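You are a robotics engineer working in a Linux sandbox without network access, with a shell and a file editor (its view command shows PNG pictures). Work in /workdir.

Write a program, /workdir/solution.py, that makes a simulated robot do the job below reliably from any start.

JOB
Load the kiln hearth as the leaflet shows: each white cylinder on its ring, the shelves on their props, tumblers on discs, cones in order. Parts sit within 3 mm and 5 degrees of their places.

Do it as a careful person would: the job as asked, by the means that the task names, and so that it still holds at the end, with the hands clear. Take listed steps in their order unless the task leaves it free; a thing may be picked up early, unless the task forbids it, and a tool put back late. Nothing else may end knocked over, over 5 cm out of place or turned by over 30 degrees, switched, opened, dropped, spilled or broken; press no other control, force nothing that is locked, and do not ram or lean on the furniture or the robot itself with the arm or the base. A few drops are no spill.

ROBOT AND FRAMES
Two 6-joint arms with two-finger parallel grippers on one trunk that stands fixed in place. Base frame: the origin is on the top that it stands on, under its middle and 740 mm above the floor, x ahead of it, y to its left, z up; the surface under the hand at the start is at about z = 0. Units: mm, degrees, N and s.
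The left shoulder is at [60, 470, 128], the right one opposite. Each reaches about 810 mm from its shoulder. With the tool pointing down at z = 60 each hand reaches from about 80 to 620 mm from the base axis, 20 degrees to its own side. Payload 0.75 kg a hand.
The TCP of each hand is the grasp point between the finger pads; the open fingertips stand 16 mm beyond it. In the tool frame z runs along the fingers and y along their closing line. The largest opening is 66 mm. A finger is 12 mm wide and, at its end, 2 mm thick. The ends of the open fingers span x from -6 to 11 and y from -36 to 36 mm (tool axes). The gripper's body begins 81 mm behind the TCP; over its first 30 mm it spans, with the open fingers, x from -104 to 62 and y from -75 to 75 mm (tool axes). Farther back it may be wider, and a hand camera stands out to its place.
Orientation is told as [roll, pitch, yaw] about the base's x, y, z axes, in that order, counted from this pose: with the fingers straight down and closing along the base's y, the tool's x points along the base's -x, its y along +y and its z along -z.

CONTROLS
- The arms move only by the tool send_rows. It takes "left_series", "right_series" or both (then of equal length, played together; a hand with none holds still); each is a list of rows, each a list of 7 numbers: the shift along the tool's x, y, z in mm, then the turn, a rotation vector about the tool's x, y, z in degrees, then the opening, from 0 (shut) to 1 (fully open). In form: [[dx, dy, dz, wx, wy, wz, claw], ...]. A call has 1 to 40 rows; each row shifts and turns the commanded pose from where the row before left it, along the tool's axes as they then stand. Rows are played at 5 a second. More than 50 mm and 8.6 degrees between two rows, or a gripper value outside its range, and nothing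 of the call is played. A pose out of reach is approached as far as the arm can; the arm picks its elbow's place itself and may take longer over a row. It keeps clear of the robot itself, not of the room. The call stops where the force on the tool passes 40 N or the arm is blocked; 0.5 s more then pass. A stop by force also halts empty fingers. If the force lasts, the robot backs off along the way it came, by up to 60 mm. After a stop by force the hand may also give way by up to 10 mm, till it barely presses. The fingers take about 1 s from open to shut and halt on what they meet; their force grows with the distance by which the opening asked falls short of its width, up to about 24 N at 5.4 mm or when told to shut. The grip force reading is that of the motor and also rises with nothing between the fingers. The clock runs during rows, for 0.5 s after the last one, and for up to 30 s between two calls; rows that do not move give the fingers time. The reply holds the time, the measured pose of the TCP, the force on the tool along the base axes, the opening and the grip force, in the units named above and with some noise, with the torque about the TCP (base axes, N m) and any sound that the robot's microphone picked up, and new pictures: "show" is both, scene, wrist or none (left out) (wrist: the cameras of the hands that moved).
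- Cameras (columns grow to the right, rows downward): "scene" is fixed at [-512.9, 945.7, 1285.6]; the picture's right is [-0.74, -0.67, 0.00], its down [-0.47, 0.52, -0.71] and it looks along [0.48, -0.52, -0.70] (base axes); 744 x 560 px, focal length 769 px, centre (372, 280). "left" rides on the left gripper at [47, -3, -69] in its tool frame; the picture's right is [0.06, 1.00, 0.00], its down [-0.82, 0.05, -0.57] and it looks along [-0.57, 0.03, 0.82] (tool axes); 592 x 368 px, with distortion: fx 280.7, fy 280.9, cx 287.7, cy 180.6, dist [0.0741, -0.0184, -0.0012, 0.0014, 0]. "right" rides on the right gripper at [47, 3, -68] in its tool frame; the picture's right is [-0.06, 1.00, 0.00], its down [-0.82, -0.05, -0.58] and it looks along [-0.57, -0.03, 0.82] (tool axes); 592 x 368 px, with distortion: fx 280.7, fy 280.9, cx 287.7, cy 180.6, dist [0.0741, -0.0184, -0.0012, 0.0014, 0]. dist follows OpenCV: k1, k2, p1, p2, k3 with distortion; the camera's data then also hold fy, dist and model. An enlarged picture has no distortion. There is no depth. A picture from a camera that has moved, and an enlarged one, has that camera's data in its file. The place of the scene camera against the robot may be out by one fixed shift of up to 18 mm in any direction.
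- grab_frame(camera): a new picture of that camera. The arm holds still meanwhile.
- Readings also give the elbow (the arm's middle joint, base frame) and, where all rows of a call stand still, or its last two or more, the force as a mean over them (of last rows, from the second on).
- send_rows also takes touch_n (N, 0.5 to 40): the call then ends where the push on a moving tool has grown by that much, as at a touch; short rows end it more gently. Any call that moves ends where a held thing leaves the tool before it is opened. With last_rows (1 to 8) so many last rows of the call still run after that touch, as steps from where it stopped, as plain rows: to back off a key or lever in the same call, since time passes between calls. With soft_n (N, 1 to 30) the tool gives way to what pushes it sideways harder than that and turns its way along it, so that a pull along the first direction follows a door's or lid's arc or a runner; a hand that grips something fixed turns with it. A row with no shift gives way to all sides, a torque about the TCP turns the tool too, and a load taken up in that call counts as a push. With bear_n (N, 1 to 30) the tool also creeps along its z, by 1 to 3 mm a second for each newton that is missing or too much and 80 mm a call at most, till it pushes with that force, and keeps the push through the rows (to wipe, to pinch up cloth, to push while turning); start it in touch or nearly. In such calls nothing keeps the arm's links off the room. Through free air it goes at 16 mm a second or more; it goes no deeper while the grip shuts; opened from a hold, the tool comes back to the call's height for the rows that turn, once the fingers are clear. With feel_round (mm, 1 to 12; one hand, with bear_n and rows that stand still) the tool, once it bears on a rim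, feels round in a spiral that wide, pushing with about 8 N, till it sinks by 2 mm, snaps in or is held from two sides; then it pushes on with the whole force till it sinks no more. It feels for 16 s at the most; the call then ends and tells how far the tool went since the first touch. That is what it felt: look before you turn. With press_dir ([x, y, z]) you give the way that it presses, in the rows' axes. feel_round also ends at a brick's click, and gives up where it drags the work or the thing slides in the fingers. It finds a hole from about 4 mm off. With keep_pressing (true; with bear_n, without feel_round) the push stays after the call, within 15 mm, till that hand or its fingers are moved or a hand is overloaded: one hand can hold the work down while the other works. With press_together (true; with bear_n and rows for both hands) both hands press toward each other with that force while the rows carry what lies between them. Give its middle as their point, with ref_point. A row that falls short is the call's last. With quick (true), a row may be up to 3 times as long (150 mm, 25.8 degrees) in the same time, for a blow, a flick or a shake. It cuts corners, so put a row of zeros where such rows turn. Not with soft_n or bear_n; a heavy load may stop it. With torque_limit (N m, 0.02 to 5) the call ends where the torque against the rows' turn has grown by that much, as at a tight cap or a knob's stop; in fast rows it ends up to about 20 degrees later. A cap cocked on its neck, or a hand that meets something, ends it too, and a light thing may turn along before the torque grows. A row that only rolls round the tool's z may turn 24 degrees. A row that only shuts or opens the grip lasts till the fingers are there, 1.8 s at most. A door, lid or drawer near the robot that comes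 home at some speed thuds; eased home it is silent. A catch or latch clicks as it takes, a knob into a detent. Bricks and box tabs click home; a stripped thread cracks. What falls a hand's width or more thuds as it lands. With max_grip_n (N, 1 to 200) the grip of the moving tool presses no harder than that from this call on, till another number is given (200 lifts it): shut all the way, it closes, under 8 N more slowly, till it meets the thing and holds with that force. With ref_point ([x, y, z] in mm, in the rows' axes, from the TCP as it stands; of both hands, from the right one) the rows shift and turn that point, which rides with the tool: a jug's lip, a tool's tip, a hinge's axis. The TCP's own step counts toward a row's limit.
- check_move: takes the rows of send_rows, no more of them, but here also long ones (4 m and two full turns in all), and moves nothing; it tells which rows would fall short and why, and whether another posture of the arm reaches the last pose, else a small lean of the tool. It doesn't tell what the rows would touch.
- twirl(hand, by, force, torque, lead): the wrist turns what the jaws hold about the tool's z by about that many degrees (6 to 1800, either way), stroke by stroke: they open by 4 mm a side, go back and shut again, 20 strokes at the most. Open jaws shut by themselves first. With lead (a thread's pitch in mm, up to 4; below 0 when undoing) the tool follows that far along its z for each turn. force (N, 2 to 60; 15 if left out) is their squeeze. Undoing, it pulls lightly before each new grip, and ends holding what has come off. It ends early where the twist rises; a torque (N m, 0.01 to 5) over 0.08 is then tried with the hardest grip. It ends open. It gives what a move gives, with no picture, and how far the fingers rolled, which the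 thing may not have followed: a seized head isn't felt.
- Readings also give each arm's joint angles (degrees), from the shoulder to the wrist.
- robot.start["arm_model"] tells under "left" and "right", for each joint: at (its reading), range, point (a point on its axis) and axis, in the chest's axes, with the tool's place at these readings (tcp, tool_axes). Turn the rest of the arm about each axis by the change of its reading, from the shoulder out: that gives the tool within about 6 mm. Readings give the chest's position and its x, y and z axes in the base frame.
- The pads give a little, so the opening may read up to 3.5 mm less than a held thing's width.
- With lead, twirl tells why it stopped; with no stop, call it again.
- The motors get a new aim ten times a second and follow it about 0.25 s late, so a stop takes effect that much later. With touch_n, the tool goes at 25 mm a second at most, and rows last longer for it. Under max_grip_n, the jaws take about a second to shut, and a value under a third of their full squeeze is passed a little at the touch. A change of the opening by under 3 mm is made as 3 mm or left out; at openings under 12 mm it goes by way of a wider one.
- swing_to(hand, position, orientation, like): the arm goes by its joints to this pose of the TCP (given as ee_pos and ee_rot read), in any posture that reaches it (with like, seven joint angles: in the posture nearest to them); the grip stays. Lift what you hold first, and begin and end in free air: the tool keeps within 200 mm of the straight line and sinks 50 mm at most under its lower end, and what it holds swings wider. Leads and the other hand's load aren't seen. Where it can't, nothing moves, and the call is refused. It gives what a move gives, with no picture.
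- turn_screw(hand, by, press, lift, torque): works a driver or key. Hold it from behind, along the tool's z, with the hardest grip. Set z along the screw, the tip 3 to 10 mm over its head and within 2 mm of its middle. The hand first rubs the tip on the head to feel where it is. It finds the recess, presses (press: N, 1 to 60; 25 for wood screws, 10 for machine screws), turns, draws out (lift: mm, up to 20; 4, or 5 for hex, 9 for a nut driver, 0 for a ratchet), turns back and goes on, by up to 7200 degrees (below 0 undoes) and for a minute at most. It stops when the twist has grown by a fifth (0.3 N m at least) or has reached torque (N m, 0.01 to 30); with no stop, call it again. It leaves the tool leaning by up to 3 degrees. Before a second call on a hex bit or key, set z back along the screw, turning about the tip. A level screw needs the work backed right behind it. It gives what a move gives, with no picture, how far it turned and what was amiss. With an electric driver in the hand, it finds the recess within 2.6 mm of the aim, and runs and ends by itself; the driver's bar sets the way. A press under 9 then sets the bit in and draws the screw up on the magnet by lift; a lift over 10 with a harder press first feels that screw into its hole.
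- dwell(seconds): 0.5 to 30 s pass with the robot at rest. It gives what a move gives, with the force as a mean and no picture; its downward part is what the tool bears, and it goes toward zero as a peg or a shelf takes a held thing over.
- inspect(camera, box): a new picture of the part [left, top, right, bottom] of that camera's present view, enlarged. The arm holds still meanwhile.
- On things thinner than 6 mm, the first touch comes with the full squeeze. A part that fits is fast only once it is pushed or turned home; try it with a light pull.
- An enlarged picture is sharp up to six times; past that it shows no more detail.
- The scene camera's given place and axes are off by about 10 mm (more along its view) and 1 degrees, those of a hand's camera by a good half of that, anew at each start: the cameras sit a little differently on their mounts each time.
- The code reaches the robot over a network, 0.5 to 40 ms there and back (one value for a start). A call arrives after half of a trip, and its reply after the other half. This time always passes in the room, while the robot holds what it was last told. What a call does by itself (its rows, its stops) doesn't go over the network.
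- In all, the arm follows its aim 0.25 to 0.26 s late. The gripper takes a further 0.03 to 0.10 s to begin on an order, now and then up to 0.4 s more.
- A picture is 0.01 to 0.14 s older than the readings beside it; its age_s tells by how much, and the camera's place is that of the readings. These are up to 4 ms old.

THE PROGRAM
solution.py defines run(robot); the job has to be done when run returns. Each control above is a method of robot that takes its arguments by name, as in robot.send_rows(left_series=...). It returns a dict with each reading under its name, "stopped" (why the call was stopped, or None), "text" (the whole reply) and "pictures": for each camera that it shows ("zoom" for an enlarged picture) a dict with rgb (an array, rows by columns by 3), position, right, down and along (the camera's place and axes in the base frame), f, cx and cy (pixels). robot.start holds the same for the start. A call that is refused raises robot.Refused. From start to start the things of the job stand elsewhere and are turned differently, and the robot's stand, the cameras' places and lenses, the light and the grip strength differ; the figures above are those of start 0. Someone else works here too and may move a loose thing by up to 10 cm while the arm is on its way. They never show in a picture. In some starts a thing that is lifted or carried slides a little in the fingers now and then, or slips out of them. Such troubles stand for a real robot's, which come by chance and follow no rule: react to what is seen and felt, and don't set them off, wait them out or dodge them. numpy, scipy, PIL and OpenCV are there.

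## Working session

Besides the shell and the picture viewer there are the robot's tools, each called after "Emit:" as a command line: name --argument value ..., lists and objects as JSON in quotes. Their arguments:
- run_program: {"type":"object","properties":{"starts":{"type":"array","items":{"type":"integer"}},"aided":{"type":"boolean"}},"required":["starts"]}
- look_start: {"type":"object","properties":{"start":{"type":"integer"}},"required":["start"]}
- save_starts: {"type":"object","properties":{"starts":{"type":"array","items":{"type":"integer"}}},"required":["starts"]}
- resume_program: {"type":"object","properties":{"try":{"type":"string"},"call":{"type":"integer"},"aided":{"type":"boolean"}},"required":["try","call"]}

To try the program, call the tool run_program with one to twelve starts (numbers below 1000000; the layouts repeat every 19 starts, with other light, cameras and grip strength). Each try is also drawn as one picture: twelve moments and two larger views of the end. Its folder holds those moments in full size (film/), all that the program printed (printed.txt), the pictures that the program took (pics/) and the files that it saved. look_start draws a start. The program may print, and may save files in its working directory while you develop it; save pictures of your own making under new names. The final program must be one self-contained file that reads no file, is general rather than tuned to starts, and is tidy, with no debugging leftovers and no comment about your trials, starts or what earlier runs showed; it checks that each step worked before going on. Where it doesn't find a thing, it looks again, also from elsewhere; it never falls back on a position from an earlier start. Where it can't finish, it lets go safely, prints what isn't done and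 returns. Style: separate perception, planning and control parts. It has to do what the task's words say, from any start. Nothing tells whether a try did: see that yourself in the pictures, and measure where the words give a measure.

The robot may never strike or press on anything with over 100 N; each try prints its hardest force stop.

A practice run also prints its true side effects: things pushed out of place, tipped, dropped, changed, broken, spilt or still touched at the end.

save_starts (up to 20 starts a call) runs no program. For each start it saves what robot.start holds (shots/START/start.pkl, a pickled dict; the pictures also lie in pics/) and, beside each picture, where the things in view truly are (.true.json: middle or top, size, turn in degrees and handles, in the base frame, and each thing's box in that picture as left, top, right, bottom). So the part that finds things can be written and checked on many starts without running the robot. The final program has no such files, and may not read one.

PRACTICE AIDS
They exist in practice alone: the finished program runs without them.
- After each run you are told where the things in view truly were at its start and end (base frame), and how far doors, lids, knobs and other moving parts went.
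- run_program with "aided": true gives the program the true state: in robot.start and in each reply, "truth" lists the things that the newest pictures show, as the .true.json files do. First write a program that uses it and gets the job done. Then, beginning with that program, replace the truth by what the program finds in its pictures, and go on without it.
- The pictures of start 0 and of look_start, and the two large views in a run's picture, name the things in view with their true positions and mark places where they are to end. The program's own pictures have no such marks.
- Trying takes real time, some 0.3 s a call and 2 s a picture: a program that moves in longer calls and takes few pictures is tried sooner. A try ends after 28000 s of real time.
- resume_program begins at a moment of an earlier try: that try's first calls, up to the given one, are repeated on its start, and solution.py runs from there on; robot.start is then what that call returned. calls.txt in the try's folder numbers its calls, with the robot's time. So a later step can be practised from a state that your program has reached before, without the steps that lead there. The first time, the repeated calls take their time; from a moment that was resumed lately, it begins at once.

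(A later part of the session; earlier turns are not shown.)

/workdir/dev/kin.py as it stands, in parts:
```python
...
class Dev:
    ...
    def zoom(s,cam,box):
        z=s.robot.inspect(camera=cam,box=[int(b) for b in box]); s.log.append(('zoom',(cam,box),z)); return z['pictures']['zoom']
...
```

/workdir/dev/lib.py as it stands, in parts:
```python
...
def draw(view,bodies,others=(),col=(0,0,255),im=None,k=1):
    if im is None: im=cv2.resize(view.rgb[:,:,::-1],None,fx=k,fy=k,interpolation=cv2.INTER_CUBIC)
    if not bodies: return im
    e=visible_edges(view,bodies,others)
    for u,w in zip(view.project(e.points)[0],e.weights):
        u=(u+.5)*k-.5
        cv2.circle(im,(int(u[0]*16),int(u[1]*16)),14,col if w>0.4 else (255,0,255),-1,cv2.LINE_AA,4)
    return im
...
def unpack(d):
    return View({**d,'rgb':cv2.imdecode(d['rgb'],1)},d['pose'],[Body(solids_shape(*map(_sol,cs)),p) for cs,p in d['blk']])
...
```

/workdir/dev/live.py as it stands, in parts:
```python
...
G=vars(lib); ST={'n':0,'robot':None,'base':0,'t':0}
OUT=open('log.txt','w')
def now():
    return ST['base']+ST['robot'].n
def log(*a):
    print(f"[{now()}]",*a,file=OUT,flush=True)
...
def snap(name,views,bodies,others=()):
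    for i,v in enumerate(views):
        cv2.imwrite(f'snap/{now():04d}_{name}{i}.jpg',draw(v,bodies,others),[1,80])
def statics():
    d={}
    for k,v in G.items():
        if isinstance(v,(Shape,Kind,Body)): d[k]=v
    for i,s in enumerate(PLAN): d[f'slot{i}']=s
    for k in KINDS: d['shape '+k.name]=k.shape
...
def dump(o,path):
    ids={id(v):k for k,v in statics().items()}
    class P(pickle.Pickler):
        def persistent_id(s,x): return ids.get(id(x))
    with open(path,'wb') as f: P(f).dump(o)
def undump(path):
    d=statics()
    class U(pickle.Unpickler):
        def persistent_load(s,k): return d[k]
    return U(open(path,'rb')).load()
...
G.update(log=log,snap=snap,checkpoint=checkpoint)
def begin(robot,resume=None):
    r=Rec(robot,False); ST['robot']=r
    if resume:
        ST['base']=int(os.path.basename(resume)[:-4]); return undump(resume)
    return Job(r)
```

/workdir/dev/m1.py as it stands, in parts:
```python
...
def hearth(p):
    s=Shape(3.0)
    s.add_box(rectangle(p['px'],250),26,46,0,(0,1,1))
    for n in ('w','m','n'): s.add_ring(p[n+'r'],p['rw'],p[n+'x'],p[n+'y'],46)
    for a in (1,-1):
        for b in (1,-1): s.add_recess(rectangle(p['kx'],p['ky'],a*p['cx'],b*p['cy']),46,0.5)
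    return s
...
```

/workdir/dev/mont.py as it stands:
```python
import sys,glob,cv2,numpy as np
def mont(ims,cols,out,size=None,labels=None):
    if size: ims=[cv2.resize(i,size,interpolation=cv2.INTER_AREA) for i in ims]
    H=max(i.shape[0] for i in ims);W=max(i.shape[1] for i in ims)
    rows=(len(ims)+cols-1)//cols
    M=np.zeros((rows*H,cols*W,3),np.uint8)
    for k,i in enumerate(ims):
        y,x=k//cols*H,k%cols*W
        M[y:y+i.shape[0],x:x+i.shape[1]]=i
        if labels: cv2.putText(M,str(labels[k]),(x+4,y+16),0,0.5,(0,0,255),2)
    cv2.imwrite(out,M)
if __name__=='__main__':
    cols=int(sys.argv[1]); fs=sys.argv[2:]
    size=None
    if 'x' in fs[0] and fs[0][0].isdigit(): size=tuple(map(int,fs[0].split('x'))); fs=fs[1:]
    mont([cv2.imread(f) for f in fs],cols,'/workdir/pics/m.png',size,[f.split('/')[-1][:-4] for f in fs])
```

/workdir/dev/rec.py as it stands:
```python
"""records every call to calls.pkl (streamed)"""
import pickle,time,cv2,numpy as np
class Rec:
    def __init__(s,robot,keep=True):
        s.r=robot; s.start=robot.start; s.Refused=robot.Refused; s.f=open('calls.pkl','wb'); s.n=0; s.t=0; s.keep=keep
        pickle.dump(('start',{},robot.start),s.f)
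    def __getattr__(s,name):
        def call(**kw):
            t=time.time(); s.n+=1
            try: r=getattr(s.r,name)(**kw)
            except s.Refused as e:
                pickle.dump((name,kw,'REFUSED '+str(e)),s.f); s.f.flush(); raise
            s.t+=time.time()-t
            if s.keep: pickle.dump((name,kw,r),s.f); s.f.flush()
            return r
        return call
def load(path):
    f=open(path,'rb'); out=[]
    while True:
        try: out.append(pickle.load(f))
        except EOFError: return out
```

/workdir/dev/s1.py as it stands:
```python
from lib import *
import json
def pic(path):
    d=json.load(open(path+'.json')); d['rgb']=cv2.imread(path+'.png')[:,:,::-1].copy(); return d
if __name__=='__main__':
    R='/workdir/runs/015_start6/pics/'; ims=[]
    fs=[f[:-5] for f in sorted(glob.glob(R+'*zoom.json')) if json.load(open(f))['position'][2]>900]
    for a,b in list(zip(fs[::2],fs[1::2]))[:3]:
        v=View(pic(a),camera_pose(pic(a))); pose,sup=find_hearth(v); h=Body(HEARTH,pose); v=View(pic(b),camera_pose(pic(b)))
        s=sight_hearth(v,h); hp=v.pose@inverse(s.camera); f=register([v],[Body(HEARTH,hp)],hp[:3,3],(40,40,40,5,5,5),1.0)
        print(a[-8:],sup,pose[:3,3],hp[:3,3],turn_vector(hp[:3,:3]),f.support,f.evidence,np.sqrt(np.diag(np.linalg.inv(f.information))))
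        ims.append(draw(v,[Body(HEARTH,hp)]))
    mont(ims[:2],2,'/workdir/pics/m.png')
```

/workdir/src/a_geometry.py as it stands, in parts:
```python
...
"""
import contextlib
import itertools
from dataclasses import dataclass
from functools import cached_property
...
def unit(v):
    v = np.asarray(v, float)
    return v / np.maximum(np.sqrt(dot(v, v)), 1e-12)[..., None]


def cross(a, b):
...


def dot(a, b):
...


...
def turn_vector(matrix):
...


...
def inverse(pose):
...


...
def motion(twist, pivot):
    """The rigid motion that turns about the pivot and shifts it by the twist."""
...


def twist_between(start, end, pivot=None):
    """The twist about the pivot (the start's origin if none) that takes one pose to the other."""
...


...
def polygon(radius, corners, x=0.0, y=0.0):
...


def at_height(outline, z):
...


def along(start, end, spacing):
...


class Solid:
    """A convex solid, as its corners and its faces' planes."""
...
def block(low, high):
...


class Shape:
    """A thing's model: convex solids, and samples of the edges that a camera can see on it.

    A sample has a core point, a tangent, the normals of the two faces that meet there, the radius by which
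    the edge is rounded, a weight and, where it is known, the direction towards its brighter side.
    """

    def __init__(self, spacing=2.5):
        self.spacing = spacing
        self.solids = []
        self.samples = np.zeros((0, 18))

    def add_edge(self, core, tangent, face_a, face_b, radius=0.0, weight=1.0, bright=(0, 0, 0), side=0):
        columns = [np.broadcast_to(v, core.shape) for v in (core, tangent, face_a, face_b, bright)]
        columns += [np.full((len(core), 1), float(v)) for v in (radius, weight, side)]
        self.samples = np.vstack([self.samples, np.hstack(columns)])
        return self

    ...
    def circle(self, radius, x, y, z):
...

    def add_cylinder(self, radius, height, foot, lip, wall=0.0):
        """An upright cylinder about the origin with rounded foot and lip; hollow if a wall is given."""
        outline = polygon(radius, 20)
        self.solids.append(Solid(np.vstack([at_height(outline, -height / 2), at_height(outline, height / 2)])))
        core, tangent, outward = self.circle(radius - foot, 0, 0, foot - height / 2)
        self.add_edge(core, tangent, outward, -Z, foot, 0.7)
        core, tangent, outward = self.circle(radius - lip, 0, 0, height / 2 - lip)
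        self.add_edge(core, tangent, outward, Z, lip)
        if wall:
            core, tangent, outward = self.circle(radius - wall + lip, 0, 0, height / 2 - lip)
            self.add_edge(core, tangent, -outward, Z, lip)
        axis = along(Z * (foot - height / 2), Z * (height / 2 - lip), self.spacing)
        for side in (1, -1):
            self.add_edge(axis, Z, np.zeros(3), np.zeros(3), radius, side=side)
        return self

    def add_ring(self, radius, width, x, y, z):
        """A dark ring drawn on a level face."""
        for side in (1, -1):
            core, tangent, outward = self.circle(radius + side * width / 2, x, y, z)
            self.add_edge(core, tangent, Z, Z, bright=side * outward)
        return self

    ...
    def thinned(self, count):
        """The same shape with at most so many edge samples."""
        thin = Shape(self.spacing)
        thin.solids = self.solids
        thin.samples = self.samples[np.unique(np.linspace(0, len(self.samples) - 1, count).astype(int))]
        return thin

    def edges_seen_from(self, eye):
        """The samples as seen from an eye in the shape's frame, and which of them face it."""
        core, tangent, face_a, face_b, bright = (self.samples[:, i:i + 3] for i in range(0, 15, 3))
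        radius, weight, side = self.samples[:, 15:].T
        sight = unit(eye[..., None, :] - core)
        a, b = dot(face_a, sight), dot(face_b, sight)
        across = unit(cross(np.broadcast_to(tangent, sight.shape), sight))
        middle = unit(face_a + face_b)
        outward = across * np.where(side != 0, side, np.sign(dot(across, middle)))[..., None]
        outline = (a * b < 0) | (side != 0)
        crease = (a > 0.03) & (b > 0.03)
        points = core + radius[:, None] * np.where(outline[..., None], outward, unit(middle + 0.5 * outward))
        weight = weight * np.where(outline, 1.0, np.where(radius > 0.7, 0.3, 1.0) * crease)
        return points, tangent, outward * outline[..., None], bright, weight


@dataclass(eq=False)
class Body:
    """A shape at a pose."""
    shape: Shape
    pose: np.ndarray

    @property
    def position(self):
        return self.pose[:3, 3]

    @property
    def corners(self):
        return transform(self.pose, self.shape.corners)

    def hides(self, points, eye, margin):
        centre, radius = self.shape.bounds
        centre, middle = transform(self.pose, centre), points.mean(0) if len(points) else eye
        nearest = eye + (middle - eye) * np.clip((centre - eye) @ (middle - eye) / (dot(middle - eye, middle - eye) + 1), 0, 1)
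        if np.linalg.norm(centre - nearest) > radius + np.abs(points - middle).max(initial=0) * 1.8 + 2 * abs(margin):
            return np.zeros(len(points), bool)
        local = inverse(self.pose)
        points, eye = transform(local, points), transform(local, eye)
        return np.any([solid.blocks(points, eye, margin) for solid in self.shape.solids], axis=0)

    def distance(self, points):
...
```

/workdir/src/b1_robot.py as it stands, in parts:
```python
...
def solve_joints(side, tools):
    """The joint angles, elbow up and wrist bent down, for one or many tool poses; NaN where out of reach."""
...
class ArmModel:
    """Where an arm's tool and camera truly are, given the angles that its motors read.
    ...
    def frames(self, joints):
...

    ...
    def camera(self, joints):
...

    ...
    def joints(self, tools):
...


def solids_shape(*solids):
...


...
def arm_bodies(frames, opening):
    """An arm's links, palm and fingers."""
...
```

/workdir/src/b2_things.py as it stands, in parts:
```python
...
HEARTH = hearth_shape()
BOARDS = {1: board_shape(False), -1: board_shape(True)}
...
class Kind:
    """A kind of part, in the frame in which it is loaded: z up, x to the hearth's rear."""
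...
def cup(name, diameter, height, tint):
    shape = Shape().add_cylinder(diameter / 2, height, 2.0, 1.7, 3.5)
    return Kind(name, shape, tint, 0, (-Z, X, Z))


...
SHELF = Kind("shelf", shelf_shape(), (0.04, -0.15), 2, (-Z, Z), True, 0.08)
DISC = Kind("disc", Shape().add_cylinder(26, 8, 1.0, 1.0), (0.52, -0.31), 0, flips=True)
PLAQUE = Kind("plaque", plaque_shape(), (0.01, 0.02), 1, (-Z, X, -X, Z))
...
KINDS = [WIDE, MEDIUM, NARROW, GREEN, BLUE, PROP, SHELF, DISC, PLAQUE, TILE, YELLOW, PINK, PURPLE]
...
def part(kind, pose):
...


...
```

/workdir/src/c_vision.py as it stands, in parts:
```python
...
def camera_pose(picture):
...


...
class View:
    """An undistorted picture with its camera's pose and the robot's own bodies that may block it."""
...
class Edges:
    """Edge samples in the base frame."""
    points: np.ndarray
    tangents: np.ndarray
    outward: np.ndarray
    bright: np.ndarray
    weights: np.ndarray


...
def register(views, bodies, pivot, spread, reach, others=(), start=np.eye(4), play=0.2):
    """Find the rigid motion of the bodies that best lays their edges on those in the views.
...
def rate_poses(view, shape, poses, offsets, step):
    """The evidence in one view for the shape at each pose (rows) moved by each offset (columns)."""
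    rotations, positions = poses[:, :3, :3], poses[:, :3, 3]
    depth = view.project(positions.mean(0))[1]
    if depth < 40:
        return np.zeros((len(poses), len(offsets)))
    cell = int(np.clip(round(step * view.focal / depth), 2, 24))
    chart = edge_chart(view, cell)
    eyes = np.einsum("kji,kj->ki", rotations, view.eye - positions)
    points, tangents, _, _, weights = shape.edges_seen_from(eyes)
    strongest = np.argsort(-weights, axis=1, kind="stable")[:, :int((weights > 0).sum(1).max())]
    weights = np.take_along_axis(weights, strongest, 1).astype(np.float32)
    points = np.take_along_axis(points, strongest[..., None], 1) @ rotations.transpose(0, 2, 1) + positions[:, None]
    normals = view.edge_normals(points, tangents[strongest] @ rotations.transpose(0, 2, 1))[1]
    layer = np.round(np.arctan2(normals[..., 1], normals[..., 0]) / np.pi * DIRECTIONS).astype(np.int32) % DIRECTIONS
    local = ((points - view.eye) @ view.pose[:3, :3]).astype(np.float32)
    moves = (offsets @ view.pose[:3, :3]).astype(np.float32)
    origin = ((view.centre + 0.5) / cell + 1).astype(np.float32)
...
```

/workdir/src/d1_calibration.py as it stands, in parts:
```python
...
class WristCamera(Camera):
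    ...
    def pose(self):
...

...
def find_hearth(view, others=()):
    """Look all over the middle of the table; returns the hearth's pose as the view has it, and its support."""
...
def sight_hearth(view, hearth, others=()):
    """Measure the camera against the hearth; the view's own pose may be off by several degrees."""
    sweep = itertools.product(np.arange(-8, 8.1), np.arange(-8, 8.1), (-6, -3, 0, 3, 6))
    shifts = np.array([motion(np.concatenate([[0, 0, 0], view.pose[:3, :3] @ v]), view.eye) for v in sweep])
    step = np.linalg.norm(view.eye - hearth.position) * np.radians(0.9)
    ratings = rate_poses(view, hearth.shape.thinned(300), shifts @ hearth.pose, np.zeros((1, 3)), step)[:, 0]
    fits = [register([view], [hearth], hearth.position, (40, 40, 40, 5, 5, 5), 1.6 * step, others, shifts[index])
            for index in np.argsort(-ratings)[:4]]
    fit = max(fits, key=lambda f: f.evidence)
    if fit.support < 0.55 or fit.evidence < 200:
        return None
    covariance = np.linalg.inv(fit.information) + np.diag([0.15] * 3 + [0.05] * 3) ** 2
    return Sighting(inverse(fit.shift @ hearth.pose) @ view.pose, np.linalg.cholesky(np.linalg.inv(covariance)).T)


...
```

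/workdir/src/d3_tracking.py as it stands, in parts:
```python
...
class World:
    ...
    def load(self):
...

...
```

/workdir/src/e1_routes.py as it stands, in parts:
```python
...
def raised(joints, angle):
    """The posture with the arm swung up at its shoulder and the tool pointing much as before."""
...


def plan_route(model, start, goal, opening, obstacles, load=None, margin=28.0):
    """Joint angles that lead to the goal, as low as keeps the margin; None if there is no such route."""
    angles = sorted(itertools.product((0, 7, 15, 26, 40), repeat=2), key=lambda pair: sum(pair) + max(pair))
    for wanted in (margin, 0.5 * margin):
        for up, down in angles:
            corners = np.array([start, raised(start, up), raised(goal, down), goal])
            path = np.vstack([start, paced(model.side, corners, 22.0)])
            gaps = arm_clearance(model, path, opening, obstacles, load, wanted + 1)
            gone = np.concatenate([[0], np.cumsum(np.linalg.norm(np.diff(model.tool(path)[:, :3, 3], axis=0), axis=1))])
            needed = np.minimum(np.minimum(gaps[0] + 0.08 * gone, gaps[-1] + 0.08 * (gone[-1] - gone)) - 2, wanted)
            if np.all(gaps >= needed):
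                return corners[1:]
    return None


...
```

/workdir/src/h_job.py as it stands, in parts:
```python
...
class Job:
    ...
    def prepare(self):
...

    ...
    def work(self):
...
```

View /workdir/pics/m.png

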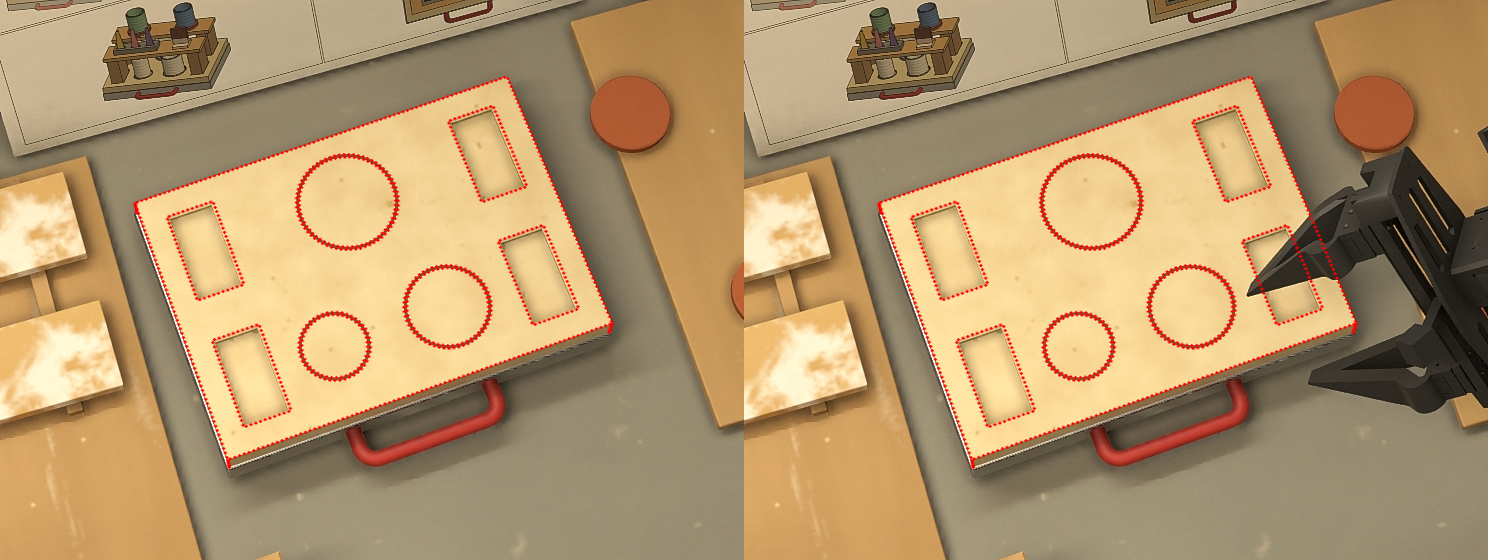

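```bash
cd /workdir && python3 - <<'E'
p='/workdir/src/a_geometry.py'; s=open(p).read()
s=s.replace("import contextlib\n","import contextlib\nimport copy\n")
i=s.index("    def add_cylinder("); j=s.index("    def add_ring(")
s=s[:i]+s[j:]
s=s.replace('''    the edge is rounded, a weight and, where it is known, the direction towards its brighter side.
''','''    the edge is rounded, a weight, a mark and, where it is known, the direction towards its brighter side.
''')
s=s.replace("bright=(0, 0, 0), side=0):","bright=(0, 0, 0), mark=0):").replace("for v in (radius, weight, side)]","for v in (radius, weight, mark)]")
s=s.replace('''        thin = Shape(self.spacing)
        thin.solids = self.solids
''','''        thin = copy.copy(self)
''')
i=s.index("    def edges_seen_from("); j=s.index("@dataclass(eq=False)\nclass Body")
s=s[:i]+'''    def edges_seen_from(self, eye):
        """The samples as seen from one or many eyes in the shape's frame; those that face away have no weight."""
        core, tangent, face_a, face_b, bright = (self.samples[:, i:i + 3] for i in range(0, 15, 3))
        radius, weight, _ = self.samples[:, 15:].T
        sight = unit(eye[..., None, :] - core)
        a, b = dot(face_a, sight), dot(face_b, sight)
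        across = unit(cross(np.broadcast_to(tangent, sight.shape), sight))
        middle = unit(face_a + face_b)
        outward = across * np.sign(dot(across, middle))[..., None]
        outline, crease = a * b < 0, (a > 0.03) & (b > 0.03)
        points = core + radius[:, None] * np.where(outline[..., None], outward, unit(middle + 0.5 * outward))
        return points, tangent, bright, weight * np.where(outline, 1.0, np.where(radius > 0.7, 0.3, 1.0) * crease)


class Cylinder(Shape):
    """An upright cylinder about the origin with rounded foot and lip; a cup if its wall and floor are given."""

    LEFT, RIGHT, INSIDE = 1, -1, 2

    def __init__(self, radius, height, foot, lip, wall=0.0, floor=0.0):
        super().__init__()
        self.radius, self.bore, self.top = radius, radius - wall, height / 2
        self.solids = [Solid(np.vstack([at_height(polygon(radius, 20), z) for z in (-self.top, self.top)]))]
        core, tangent, outward = self.circle(radius - foot, 0, 0, foot - self.top)
        self.add_edge(core, tangent, outward, -Z, foot, 0.7)
        core, tangent, outward = self.circle(radius - lip, 0, 0, self.top - lip)
        self.add_edge(core, tangent, outward, Z, lip)
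        for mark in (self.LEFT, self.RIGHT):
            self.add_edge(along(Z * (foot - self.top), Z * (self.top - lip), self.spacing), Z, Z, Z, mark=mark)
        if wall:
            core, tangent, outward = self.circle(self.bore + lip, 0, 0, self.top - lip)
            self.add_edge(core, tangent, -outward, Z, lip)
            core, tangent, outward = self.circle(self.bore, 0, 0, floor - self.top)
            self.add_edge(core, tangent, -outward, Z, weight=0.7, mark=self.INSIDE)

    def edges_seen_from(self, eye):
        points, tangent, bright, weight = super().edges_seen_from(eye)
        core, mark, eye = self.samples[:, :3], self.samples[:, 17], eye[..., None, :]
        radial = unit(eye * [1, 1, 0])
        cosine = np.minimum(self.radius / np.maximum(dot(radial, eye), 1e-6), 1)[..., None]
        sides = core + self.radius * (cosine * radial + mark[:, None] * np.sqrt(1 - cosine ** 2) * cross(Z, radial))
        at_mouth = core + (eye - core) * ((self.top - core[:, 2]) / np.maximum(eye[..., 2] - core[:, 2], 1))[..., None]
        through_mouth = np.linalg.norm(at_mouth[..., :2], axis=-1) < self.bore - 0.7
        weight = np.where(mark == self.INSIDE, weight * through_mouth, weight)
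        is_side = np.abs(mark) == 1
        slant = np.clip(5 * (dot(radial, eye) - self.radius) / np.linalg.norm(eye, axis=-1), 0, 1)
        return np.where(is_side[:, None], sides, points), tangent, bright, np.where(is_side, slant, weight)


'''+s[j:]
open(p,'w').write(s)
p='/workdir/src/b2_things.py'; s=open(p).read()
s=s.replace('''    shape = Shape().add_cylinder(diameter / 2, height, 2.0, 1.7, 3.5)
    return Kind(name, shape, tint, 0, (-Z, X, Z))''','''    return Kind(name, Cylinder(diameter / 2, height, 2.0, 1.7, 3.5, 4.0), tint, 0, (-Z, X, Z))''')
s=s.replace("Shape().add_cylinder(26, 8, 1.0, 1.0)","Cylinder(26, 8, 1.0, 1.0)")
open(p,'w').write(s)
p='/workdir/src/c_vision.py'; s=open(p).read()
s=s.replace("    outward: np.ndarray\n","").replace("points, tangents, _, _, weights = shape","points, tangents, _, weights = shape")
open(p,'w').write(s)
p='/workdir/src/e1_routes.py'; s=open(p).read()
s=s.replace('''    for wanted in (margin, 0.5 * margin):
        for up, down in angles:
            corners = np.array([start, raised(start, up), raised(goal, down), goal])
''','''    routes = [np.array([start, raised(start, up), raised(goal, down), goal]) for up, down in angles]
    routes += [np.array([start, raised(start, up), upright(start), upright(goal), raised(goal, down), goal])
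               for up, down in angles[:9]]
    for wanted in (margin, 0.5 * margin):
        for corners in routes:
''')
s=s.replace('''def plan_route(''','''def upright(joints):
    """The posture with the elbow over the shoulder and the hand held high, free to swing round."""
    return np.array([joints[0], -10, 75, 0, 110, joints[5]])


def plan_route(''')
open(p,'w').write(s)
E
cat > dev/s2.py <<'E'
from s1 import *
R='/workdir/runs/015_start6/pics/'
fs=[f[:-5] for f in sorted(glob.glob(R+'*zoom.json')) if json.load(open(f))['position'][2]>900]
a,b=fs[2],fs[3]
for y0 in (-200,-100,-60,-30,0,30):
  for x0 in (200,300):
    blk=[Body(solids_shape(block((x0,-400,40),(420,y0,60))),np.eye(4))]
    v=View(pic(a),camera_pose(pic(a)),blk); pose,sup=find_hearth(v); h=Body(HEARTH,pose); v=View(pic(b),camera_pose(pic(b)),blk)
    s=sight_hearth(v,h); hp=v.pose@inverse(s.camera); f=register([v],[Body(HEARTH,hp)],hp[:3,3],(40,40,40,5,5,5),1.0)
    print(y0,f'{sup:.2f}',pose[:3,3],hp[:3,3],turn_vector(hp[:3,:3]),f'{f.support:.2f} {f.evidence:.0f}')
E
cd dev; python3 s2.py
```

```text
-200 0.70 [384.94  33.75  29.99] [388.48  32.28  21.28] [-0.05 -0.39  3.93] 0.77 580
-200 0.70 [384.94  33.75  29.99] [388.48  32.28  21.28] [-0.05 -0.39  3.93] 0.77 580
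-100 0.70 [384.94  33.75  29.99] [388.48  32.28  21.28] [-0.05 -0.39  3.93] 0.77 580
-100 0.70 [384.94  33.75  29.99] [388.48  32.28  21.28] [-0.05 -0.39  3.93] 0.77 580
-60 0.70 [385.11  33.7   29.62] [388.48  32.28  21.28] [-0.05 -0.39  3.93] 0.77 575
-60 0.70 [385.11  33.7   29.62] [388.48  32.28  21.27] [-0.05 -0.39  3.93] 0.77 575
-30 0.70 [384.97  33.73  29.92] [388.48  32.28  21.27] [-0.05 -0.4   3.93] 0.77 575
-30 0.70 [384.97  33.73  29.92] [388.48  32.28  21.27] [-0.05 -0.39  3.93] 0.77 575
0 0.70 [384.98  33.73  29.9 ] [388.48  32.28  21.27] [-0.05 -0.39  3.93] 0.77 575
0 0.70 [384.98  33.73  29.9 ] [388.48  32.28  21.27] [-0.05 -0.39  3.93] 0.77 575
30 0.70 [384.98  33.73  29.91] [388.48  32.28  21.27] [-0.05 -0.4   3.93] 0.77 575
30 0.70 [384.98  33.73  29.91] [388.48  32.28  21.27] [-0.05 -0.4   3.93] 0.77 575
```

```bash
cd /workdir/dev && cat > s2.py <<'E'
from s1 import *
R='/workdir/runs/015_start6/pics/'
fs=[f[:-5] for f in sorted(glob.glob(R+'*zoom.json')) if json.load(open(f))['position'][2]>900]
for f in fs: print(f[-8:],open(f+'.json').read())
a,b=fs[2],fs[3]
for y0 in (0,30,60,90):
    blk=[Body(solids_shape(block((200,-400,60),(420,y0,80))),np.eye(4))]
    v=View(pic(a),camera_pose(pic(a)),blk); pose,sup=find_hearth(v); h=Body(HEARTH,pose); v=View(pic(b),camera_pose(pic(b)),blk)
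    s=sight_hearth(v,h); hp=v.pose@inverse(s.camera); f=register([v],[Body(HEARTH,hp)],hp[:3,3],(40,40,40,5,5,5),1.0)
    print(y0,f'{sup:.2f}',pose[:3,3],hp[:3,3],turn_vector(hp[:3,:3]),f'{f.support:.2f} {f.evidence:.0f}')
E
python3 s2.py
```

```text
006_zoom {"position": [-66.1, 184.6, 1395.4], "right": [-0.2802, -0.96, 0.0], "down": [-0.9057, 0.2643, -0.3313], "along": [0.318, -0.0928, -0.9435], "f": 769.3, "cx": 372.0, "cy": 280.0, "age_s": 0.098}
007_zoom {"position": [-66.1, 184.6, 1395.4], "right": [-0.2802, -0.96, 0.0], "down": [-0.9057, 0.2643, -0.3313], "along": [0.318, -0.0928, -0.9435], "f": 2279.4, "cx": 340.9, "cy": 281.5, "age_s": 0.106}
060_zoom {"position": [-66.1, 184.6, 1395.4], "right": [-0.2802, -0.96, 0.0], "down": [-0.9057, 0.2643, -0.3313], "along": [0.318, -0.0928, -0.9435], "f": 769.3, "cx": 372.0, "cy": 280.0, "age_s": 0.107}
061_zoom {"position": [-66.1, 184.6, 1395.4], "right": [-0.2802, -0.96, 0.0], "down": [-0.9057, 0.2643, -0.3313], "along": [0.318, -0.0928, -0.9435], "f": 2279.4, "cx": 340.9, "cy": 281.5, "age_s": 0.094}
115_zoom {"position": [-66.1, 184.6, 1395.4], "right": [-0.2802, -0.96, 0.0], "down": [-0.9057, 0.2643, -0.3313], "along": [0.318, -0.0928, -0.9435], "f": 769.3, "cx": 372.0, "cy": 280.0, "age_s": 0.1}
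116_zoom {"position": [-66.1, 184.6, 1395.4], "right": [-0.2802, -0.96, 0.0], "down": [-0.9057, 0.2643, -0.3313], "along": [0.318, -0.0928, -0.9435], "f": 2279.4, "cx": 340.9, "cy": 281.5, "age_s": 0.101}
140_zoom {"position": [-66.1, 184.6, 1395.4], "right": [-0.2802, -0.96, 0.0], "down": [-0.9057, 0.2643, -0.3313], "along": [0.318, -0.0928, -0.9435], "f": 769.3, "cx": 372.0, "cy": 280.0, "age_s": 0.091}
141_zoom {"position": [-66.1, 184.6, 1395.4], "right": [-0.2802, -0.96, 0.0], "down": [-0.9057, 0.2643, -0.3313], "along": [0.318, -0.0928, -0.9435], "f": 2279.4, "cx": 340.9, "cy": 281.5, "age_s": 0.112}
0 0.70 [385.07  33.69  29.69] [388.41  32.29  21.43] [-0.06 -0.37  3.93] 0.78 441
30 0.70 [385.07  33.7   29.71] [388.41  32.29  21.42] [-0.06 -0.38  3.93] 0.75 365
60 0.70 [384.87  33.74  30.17] [388.43  32.29  21.38] [-0.05 -0.38  3.93] 0.73 305
90 0.79 [387.66  32.6   23.57] [388.48  32.28  21.28] [-0.05 -0.4   3.93] 0.68 235
```

```bash
cd /workdir/dev && cat > s2.py <<'E'
from s1 import *
R='/workdir/runs/015_start6/pics/'
fs=[f[:-5] for f in sorted(glob.glob(R+'*zoom.json')) if json.load(open(f))['position'][2]>900]
a,b=fs[2],fs[3]; rng=np.random.default_rng(0)
v=View(pic(a),camera_pose(pic(a))); pose,sup=find_hearth(v); v=View(pic(b),camera_pose(pic(b))); t=time.time()
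for k in range(14):
    h=Body(HEARTH,motion(rng.normal(size=6)*[4,4,8,1,1,.5],pose[:3,3])@pose)
    s=sight_hearth(v,h); hp=v.pose@inverse(s.camera); f=register([v],[Body(HEARTH,hp)],hp[:3,3],(40,40,40,5,5,5),1.0)
    print(hp[:3,3],turn_vector(hp[:3,:3]),f'{f.support:.2f} {f.evidence:.0f}')
print(time.time()-t)
E
python3 s2.py
```

```text
[388.5   32.28  21.23] [-0.05 -0.4   3.93] 0.77 580
[388.5   32.27  21.23] [-0.05 -0.4   3.93] 0.77 580
[388.47  32.28  21.29] [-0.05 -0.39  3.93] 0.77 580
[388.48  32.28  21.27] [-0.05 -0.4   3.93] 0.77 580
[388.5   32.27  21.23] [-0.05 -0.4   3.93] 0.77 580
[388.49  32.28  21.26] [-0.05 -0.4   3.93] 0.77 580
[388.48  32.28  21.26] [-0.05 -0.4   3.93] 0.77 580
[388.48  32.28  21.27] [-0.05 -0.4   3.93] 0.77 580
[388.5   32.27  21.22] [-0.05 -0.4   3.93] 0.77 580
[388.48  32.28  21.27] [-0.05 -0.4   3.93] 0.77 580
[388.47  32.28  21.3 ] [-0.05 -0.39  3.93] 0.77 580
[388.5   32.27  21.23] [-0.05 -0.4   3.93] 0.77 580
[388.5   32.27  21.23] [-0.05 -0.4   3.93] 0.77 580
[388.5   32.27  21.22] [-0.05 -0.4   3.93] 0.77 580
3.713675022125244
```

```bash
cd /workdir/dev && cat > s2.py <<'E'
from s1 import *
R='/workdir/runs/015_start6/pics/'
al=[f[:-5] for f in sorted(glob.glob(R+'*zoom.json'))]
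fs=[f for f in al if json.load(open(f+'.json'))['position'][2]>900]
a,b=fs[2],fs[3]; last=al[al.index(a)-1]
st=pickle.load(open('/workdir/runs/015_start6/calls.pkl','rb'))[2]
S=pickle.load(open('/workdir/data/s6.pkl','rb')); m=S['models'][1]; m=ArmModel(m.side,m.given_mount,m.errors)
j=solve_joints(-1,camera_pose(pic(last))@inverse(m.given_mount)); print(j)
blk=STAND+arm_bodies(m.frames(j),66)
v=View(pic(a),camera_pose(pic(a)),blk); pose,sup=find_hearth(v); v=View(pic(b),camera_pose(pic(b)),blk); print(pose[:3,3],sup)
h=Body(HEARTH,pose)
s=sight_hearth(v,h); hp=v.pose@inverse(s.camera); f=register([v],[Body(HEARTH,hp)],hp[:3,3],(40,40,40,5,5,5),1.0)
print(hp[:3,3],turn_vector(hp[:3,:3]),f'{f.support:.2f} {f.evidence:.0f}')
cv2.imwrite('/workdir/pics/m.png',draw(v,[Body(HEARTH,hp)]))
E
python3 s2.py
```

```text
[ 61.1   -1.09 113.27  36.91  21.75  75.77]
[385.08  33.7   29.62] 0.7133183136005083
[382.36  34.56  35.33] [0.18 1.36 4.02] 0.77 528
```

```bash
cd /workdir && python3 - <<'E'
p='/workdir/src/d1_calibration.py'; s=open(p).read()
old=s[s.index("    fits = [register([view], [hearth], hearth.position, (40"):s.index("    if fit.support < 0.55 or fit.evidence < 200")]
new='''
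    def best_from(starts, reach):
        return max((register([view], [hearth], hearth.position, (40, 40, 40, 5, 5, 5), reach, others, start)
                    for start in starts), key=lambda f: f.evidence)

    fit = best_from(shifts[np.argsort(-ratings)[:4]], 1.6 * step)
    if fit.evidence > 100:   # a slightly wrong tilt can fit nearly as well as the right one
        covariance = np.linalg.inv(fit.information)
        tilts = [sign * covariance[axis] / covariance[axis, axis] ** 0.5 for axis in (3, 4) for sign in (12, -12)]
        fit = best_from([fit.shift, *(motion(tilt, hearth.position) @ fit.shift for tilt in tilts)], 0.1 * step)
'''
s=s.replace(old,new)
open(p,'w').write(s)
E
cd dev; python3 s2.py; cat > c1.py <<'E'
# fit cup floor height / bore on close views
from s1 import *
R='/workdir/runs/015_start16/pics/'
al=[f[:-5] for f in sorted(glob.glob(R+'*zoom.json'))][-6:]
from live import undump,ST
ST['robot']=None
job=undump('/workdir/runs/015_start16/ck/107.pkl'); arm=job.cell.arms[1]; th=[p for p in job.world.parts if p.kind is NARROW][0]
vs=[]
for f in al:
    p=pic(f)
    if p['position'][2]>900: continue
    j=solve_joints(-1,camera_pose(p)@inverse(arm.model.given_mount)); vs.append(View(p,arm.model.camera(j),arm_bodies(arm.model.frames(j),46)[-2:]))
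vs=[vs[0],vs[2],vs[3]]
for wall in (3,3.5,4):
  for floor in (2,3,4,5,6,8):
    sh=Cylinder(18,60,2,1.7,wall,floor); b=Body(sh,th.pose)
    fs=[register([v],[b],b.position,(4,4,2.5,2,2,1),4) for v in vs]
    print(wall,floor,*[f'{f.support:.2f} {twist_between(b.pose,f.shift@b.pose)[:5]}' for f in fs])
sh=NARROW.shape; b=Body(sh,th.pose)
mont([draw(v,[Body(sh,register([v],[b],b.position,(4,4,2.5,2,2,1),4).shift@b.pose)]) for v in vs],3,'/workdir/pics/m.png')
E
mkdir -p /tmp/w && cd /tmp/w && PYTHONPATH=/workdir/dev python3 /workdir/dev/c1.py
```

```text
[ 61.1   -1.09 113.27  36.91  21.75  75.77]
[385.08  33.7   29.62] 0.7133183136005083
[388.59  32.24  21.01] [-0.07 -0.42  3.93] 0.79 542Traceback (most recent call last):
  File "/workdir/dev/c1.py", line 2, in <module>
    from s1 import *
  File "/workdir/dev/s1.py", line 1, in <module>
    from lib import *
  File "/workdir/dev/lib.py", line 3, in <module>
    exec(compile(open(_f).read(),_f,'exec'),globals())
    ~~~~^^^^^^^^^^^^^^^^^^^^^^^^^^^^^^^^^^^^^^^^^^^^^^
  File "/workdir/src/a_geometry.py", line 13, in <module>
    import cv2
ModuleNotFoundError: No module named 'cv2'
```

View /workdir/pics/m.png

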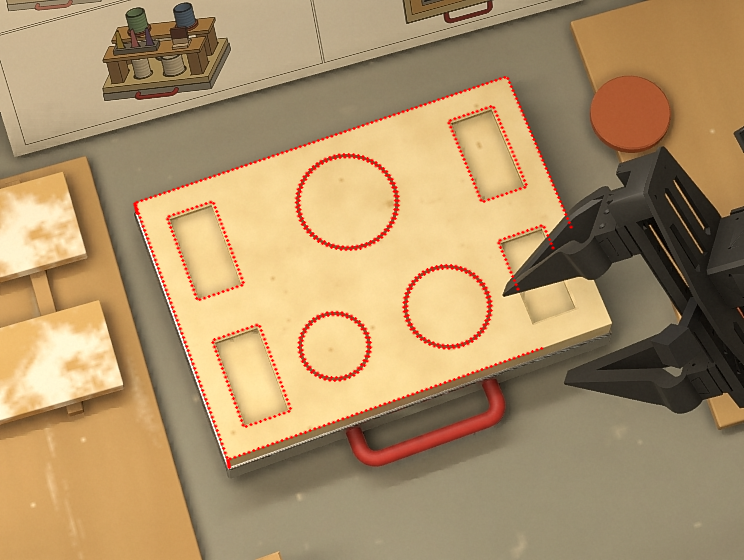

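```bash
cd /tmp/w && sed -i "s/^job=undump/import lib; lib.Shape.__setstate__=lambda s,d: s.__dict__.update(d)\njob=undump/" /workdir/dev/c1.py && python3 /workdir/dev/c1.py
```

```text
3 2 0.76 [ 0.8  -0.19 -0.05 -0.41  0.33] 0.73 [ 0.47 -0.22 -0.34 -0.47  0.23] 0.65 [ 0.72 -0.75 -0.55 -1.08 -0.11]
3 3 0.75 [ 0.82 -0.13 -0.06 -0.28  0.29] 0.75 [ 0.48 -0.17 -0.38 -0.35  0.2 ] 0.69 [ 0.7  -0.65 -0.52 -0.87 -0.06]
3 4 0.74 [ 0.81 -0.05 -0.04 -0.11  0.32] 0.75 [ 0.49 -0.12 -0.47 -0.23  0.19] 0.75 [ 0.63 -0.53 -0.46 -0.61  0.08]
3 5 0.71 [ 0.83  0.02 -0.02  0.05  0.27] 0.73 [ 0.5  -0.05 -0.48 -0.08  0.18] 0.79 [ 0.63 -0.44 -0.46 -0.39  0.09]
3 6 0.65 [0.86 0.1  0.01 0.21 0.2 ] 0.70 [ 0.51  0.04 -0.44  0.11  0.15] 0.79 [ 0.62 -0.38 -0.52 -0.24  0.13]
3 8 0.63 [ 0.98  0.25  0.09  0.53 -0.07] 0.67 [ 0.54  0.21 -0.39  0.47  0.08] 0.70 [ 0.63 -0.13 -0.44  0.31  0.1 ]
3.5 2 0.76 [ 0.67 -0.43 -0.09 -0.91  0.6 ] 0.69 [ 0.36 -0.49 -0.46 -1.05  0.49] 0.67 [ 0.67 -0.98 -0.59 -1.61  0.03]
3.5 3 0.77 [ 0.7  -0.38 -0.08 -0.81  0.54] 0.71 [ 0.36 -0.42 -0.45 -0.91  0.47] 0.68 [ 0.75 -0.89 -0.58 -1.42 -0.17]
3.5 4 0.78 [ 0.72 -0.32 -0.06 -0.68  0.5 ] 0.72 [ 0.36 -0.35 -0.45 -0.76  0.47] 0.69 [ 0.75 -0.8  -0.56 -1.21 -0.17]
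3.5 5 0.78 [ 0.73 -0.25 -0.05 -0.54  0.47] 0.73 [ 0.38 -0.29 -0.44 -0.62  0.43] 0.71 [ 0.7  -0.71 -0.54 -1.02 -0.07]
3.5 6 0.79 [ 0.73 -0.17 -0.03 -0.37  0.47] 0.75 [ 0.42 -0.23 -0.42 -0.49  0.35] 0.73 [ 0.7  -0.62 -0.52 -0.8  -0.06]
3.5 8 0.82 [ 0.79 -0.04  0.   -0.1   0.35] 0.80 [ 0.47 -0.07 -0.36 -0.16  0.23] 0.79 [ 0.61 -0.41 -0.46 -0.36  0.13]
4 2 0.77 [ 0.47 -0.59 -0.03 -1.23  1.04] 0.67 [ 0.32 -0.74 -0.39 -1.57  0.57] 0.67 [ 0.28 -1.12 -0.54 -1.92  0.91]
4 3 0.78 [ 0.51 -0.56 -0.02 -1.17  0.95] 0.67 [ 0.31 -0.69 -0.38 -1.44  0.58] 0.67 [ 0.3  -1.05 -0.53 -1.76  0.86]
4 4 0.77 [ 0.52 -0.49 -0.02 -1.03  0.93] 0.69 [ 0.33 -0.63 -0.38 -1.32  0.53] 0.68 [ 0.31 -0.97 -0.52 -1.59  0.83]
4 5 0.77 [ 0.56 -0.46 -0.01 -0.96  0.85] 0.70 [ 0.28 -0.55 -0.37 -1.14  0.64] 0.67 [ 0.38 -0.92 -0.52 -1.47  0.67]
4 6 0.78 [ 0.59 -0.41 -0.   -0.86  0.78] 0.71 [ 0.3  -0.49 -0.36 -1.02  0.6 ] 0.68 [ 0.61 -0.89 -0.54 -1.41  0.14]
4 8 0.79 [ 0.66 -0.3   0.02 -0.63  0.65] 0.72 [ 0.34 -0.36 -0.35 -0.74  0.52] 0.71 [ 0.64 -0.71 -0.51 -0.99  0.06]
```

View /workdir/pics/m.png

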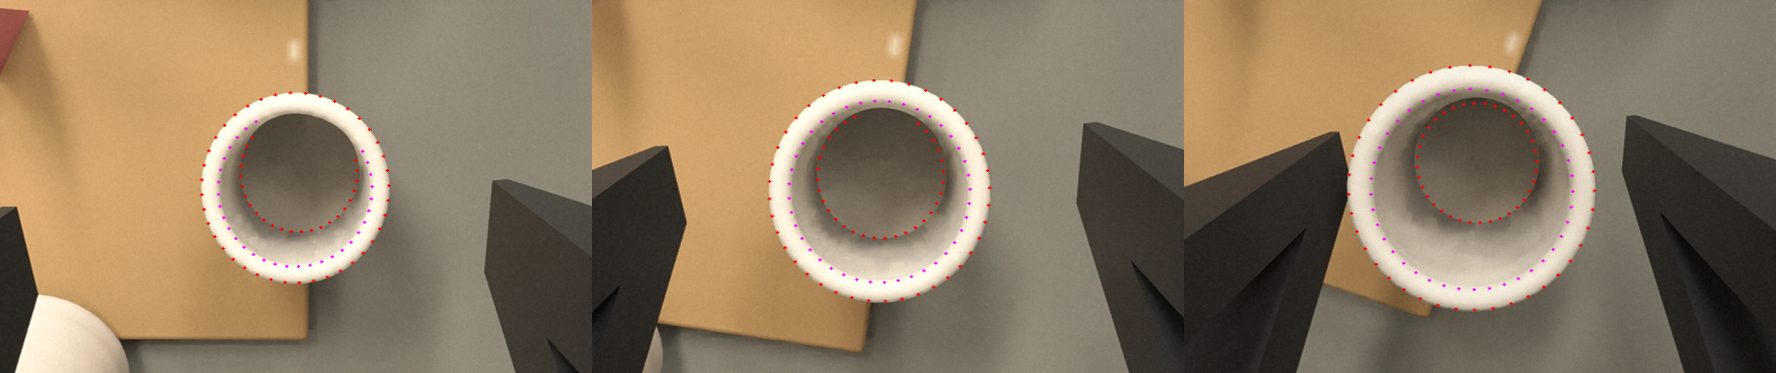

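```bash
cd /workdir && sed -i 's/2.0, 1.7, 3.5, 4.0), tint/2.0, 1.7, 3.3, 6.5), tint/' src/b2_things.py && python3 - <<'E'
p='/workdir/dev/live.py'; s=open(p).read()
s=s.replace('''draw(v,bodies,others),[1,80])
''','''draw(v,bodies,others),[1,80])
    nm={id(v):k for k,v in statics().items()}
    pk=lambda B:[(nm.get(id(b.shape)) or [s.corners for s in b.shape.solids],b.pose) for b in B]
    pickle.dump(dict(views=[{**pack0(v),'rgb':cv2.imencode('.jpg',v.rgb,[1,96,cv2.IMWRITE_JPEG_SAMPLING_FACTOR,cv2.IMWRITE_JPEG_SAMPLING_FACTOR_444])[1]} for v in views],bodies=pk(bodies),others=pk(others)),open(f'snap/{now():04d}_{name}.pkl','wb'))
def pack0(v): return dict(f=v.focal,cx=v.centre[0]+.5,cy=v.centre[1]+.5,pose=v.pose,blk=[([s.corners for s in b.shape.solids],b.pose) for b in v.blockers])
''')
s=s.replace('''def begin(robot,resume=None):
    r=Rec(robot,False); ST['robot']=r
    if resume:
''','''def begin(robot):
    r=Rec(robot,False); ST['robot']=r
    if robot.start['time_s']>1:
        resume=[l.strip() for l in open('/workdir/resume.txt') if l.split('/')[-3].split('_')[1]==os.getcwd().split('/')[-1].split('_')[1]][-1]; log('RESUME',resume)
''')
s=s.replace("OUT=open('log.txt','w')","OUT=open('log.txt','a')")
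open(p,'w').write(s)
p='/workdir/dev/lib.py'; s=open(p).read()
s+='''
def named():
    d={k:v for k,v in globals().items() if isinstance(v,Shape)}
    d.update({'shape '+k.name:k.shape for k in KINDS}); d.update({f'board{k}':v for k,v in BOARDS.items()}); return d
def load_snap(path):
    D=pickle.load(open(path,'rb')); N=named(); K={id(k.shape):k for k in KINDS}
    def body(n,p):
        sh=N[n] if isinstance(n,str) else solids_shape(*map(_sol,n))
        return part(K[id(sh)],p) if id(sh) in K else Body(sh,p)
    return [unpack(v) for v in D['views']],[body(*b) for b in D['bodies']],[body(*b) for b in D['others']]
'''
open(p,'w').write(s)
E
echo /workdir/runs/015_start16/ck/107.pkl > resume.txt; df -h /workdir | tail -1
```

```text
/dev/vda        252G  3.6G   78G   5% /
```

Emit:
resume_program --try "015_start16" --call 107

```text
start 16: the program ran to its end; ended at 281 s after 106 calls; force stops 0; side effects: none; picture: runs/016_start16/film.png
truly, at the start (base frame, mm): kiln hearth middle [356.0, 36.0, 23.0], turned -87.0 degrees; shelf prop middle [293.0, 250.0, 47.0], turned -142.0 degrees; shelf prop middle [161.0, 336.0, 38.0], turned 56.0 degrees; shelf prop middle [205.0, 129.0, 38.0], turned 17.0 degrees; shelf prop middle [251.0, 340.0, 47.0], turned 52.0 degrees; narrow porcelain cylinder middle [503.0, -350.0, 39.0], turned -57.0 degrees; medium porcelain cylinder middle [434.0, -411.0, 32.0], turned -85.0 degrees; wide porcelain cylinder middle [490.0, -256.0, 33.0], turned 48.0 degrees; kiln shelf middle [462.0, 325.0, 22.0], turned -90.0 degrees; firing disc middle [94.0, -190.0, 4.0], turned 135.0 degrees; dipped tumbler middle [337.0, -194.0, 35.0], turned -7.0 degrees; kiln shelf middle [372.0, 325.0, 22.0], turned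 -90.0 degrees; firing disc middle [309.0, -464.0, 4.0], turned 116.0 degrees; dipped tumbler middle [382.0, -262.0, 35.0], turned -90.0 degrees; cone plaque middle [254.0, -215.0, 16.0], turned 86.0 degrees; witness cone middle [191.0, -466.0, 30.0], turned -169.0 degrees
truly, at the end (base frame, mm): kiln hearth middle [356.0, 36.0, 23.0], turned -87.0 degrees; shelf prop middle [293.0, 250.0, 47.0], turned -142.0 degrees; shelf prop middle [161.0, 336.0, 38.0], turned 56.0 degrees; shelf prop middle [205.0, 129.0, 38.0], turned 17.0 degrees; shelf prop middle [251.0, 340.0, 47.0], turned 52.0 degrees; narrow porcelain cylinder middle [503.0, -350.0, 39.0], turned -57.0 degrees; medium porcelain cylinder middle [434.0, -411.0, 32.0], turned -85.0 degrees; wide porcelain cylinder middle [490.0, -256.0, 33.0], turned 48.0 degrees; kiln shelf middle [462.0, 325.0, 22.0], turned -90.0 degrees; firing disc middle [94.0, -190.0, 4.0], turned 135.0 degrees; dipped tumbler middle [337.0, -194.0, 35.0], turned -7.0 degrees; kiln shelf middle [372.0, 325.0, 22.0], turned -90.0 degrees; firing disc middle [309.0, -464.0, 4.0], turned 116.0 degrees; dipped tumbler middle [382.0, -262.0, 35.0], turned -90.0 degrees; cone plaque middle [254.0, -215.0, 16.0], turned 86.0 degrees; witness cone middle [191.0, -466.0, 30.0], turned -169.0 degrees
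2, in find_missing
    found = find_parts(views, world.missing, grid, world.supports, world.bodies())
  File "/workdir/src/d2_finder.py", line 250, in find_parts
    for rank, group in itertools.product(range(max(len(kind.rests) for kind in missing)), SEARCH_ORDER):
                                               ~~~^^^^^^^^^^^^^^^^^^^^^^^^^^^^^^^^^^^^^
ValueError: max() iterable argument is empty

loaded 0
```

```bash
cd /workdir && grep -v "  found" runs/016_start16/log.txt | cut -c1-200 | head -30; head -4 runs/016_start16/calls.txt;  tail -2 runs/016_start16/calls.txt
```

```text
[0] RESUME /workdir/runs/015_start16/ck/107.pkl
[132] left sightings 10 [0.2  0.52 0.23 0.27 0.12 0.32 0.47 0.51 0.5  0.26]
[153] right sightings 10 [0.34 0.29 0.32 0.28 0.27 0.29 0.23 0.22 0.26 0.23]
[156] hearth in scene moved [ 0.02  0.01 -0.07 -0.01  0.02 -0.  ]
[213] fixtures [363.8  328.82] 0.5 0.62; [ 367.76 -261.27] 0.4 0.57; [527.88  35.6 ] -0.2 0.78; [346.1   32.87] 0.2 0.47; hearth [377.48  40.61   0.  ]
[213] Traceback (most recent call last):
  File "solution.py", line 6, in run
    job.prepare(); job.work()
    ~~~~~~~~~~~^^
  File "/workdir/src/h_job.py", line 16, in prepare
    self.surveyor.survey()
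    ~~~~~~~~~~~~~~~~~~~~^^
  File "/workdir/src/g2_survey.py", line 117, in survey
    self.find_missing(views, level_grid(*WORKTOP, GRID))
    ~~~~~~~~~~~~~~~~~^^^^^^^^^^^^^^^^^^^^^^^^^^^^^^^^^^^
  File "/workdir/src/g2_survey.py", line 102, in find_missing
  File "/workdir/src/d2_finder.py", line 250, in find_parts
    for rank, group in itertools.product(range(max(len(kind.rests) for kind in missing)), SEARCH_ORDER):
                                               ~~~^^^^^^^^^^^^^^^^^^^^^^^^^^^^^^^^^^^^^
ValueError: max() iterable argument is empty

1 0.8 s swing_to
2 1.5 s swing_to
3 5.2 s send_rows
4 8.8 s send_rows
212 280.5 s inspect
213 280.6 s inspect
```

```bash
cd /workdir && cat > solution.py <<'E'
import sys; sys.path.insert(0,'/workdir/dev')
from live import *
def run(robot):
    job=begin(robot)
    try:
        if job.world.table is None: job.prepare()
        job.work()
    except Exception:
        log(traceback.format_exc()); print(traceback.format_exc()[-200:])
    print('loaded',len(job.world.loaded))
E
```

```text
(no output)
```

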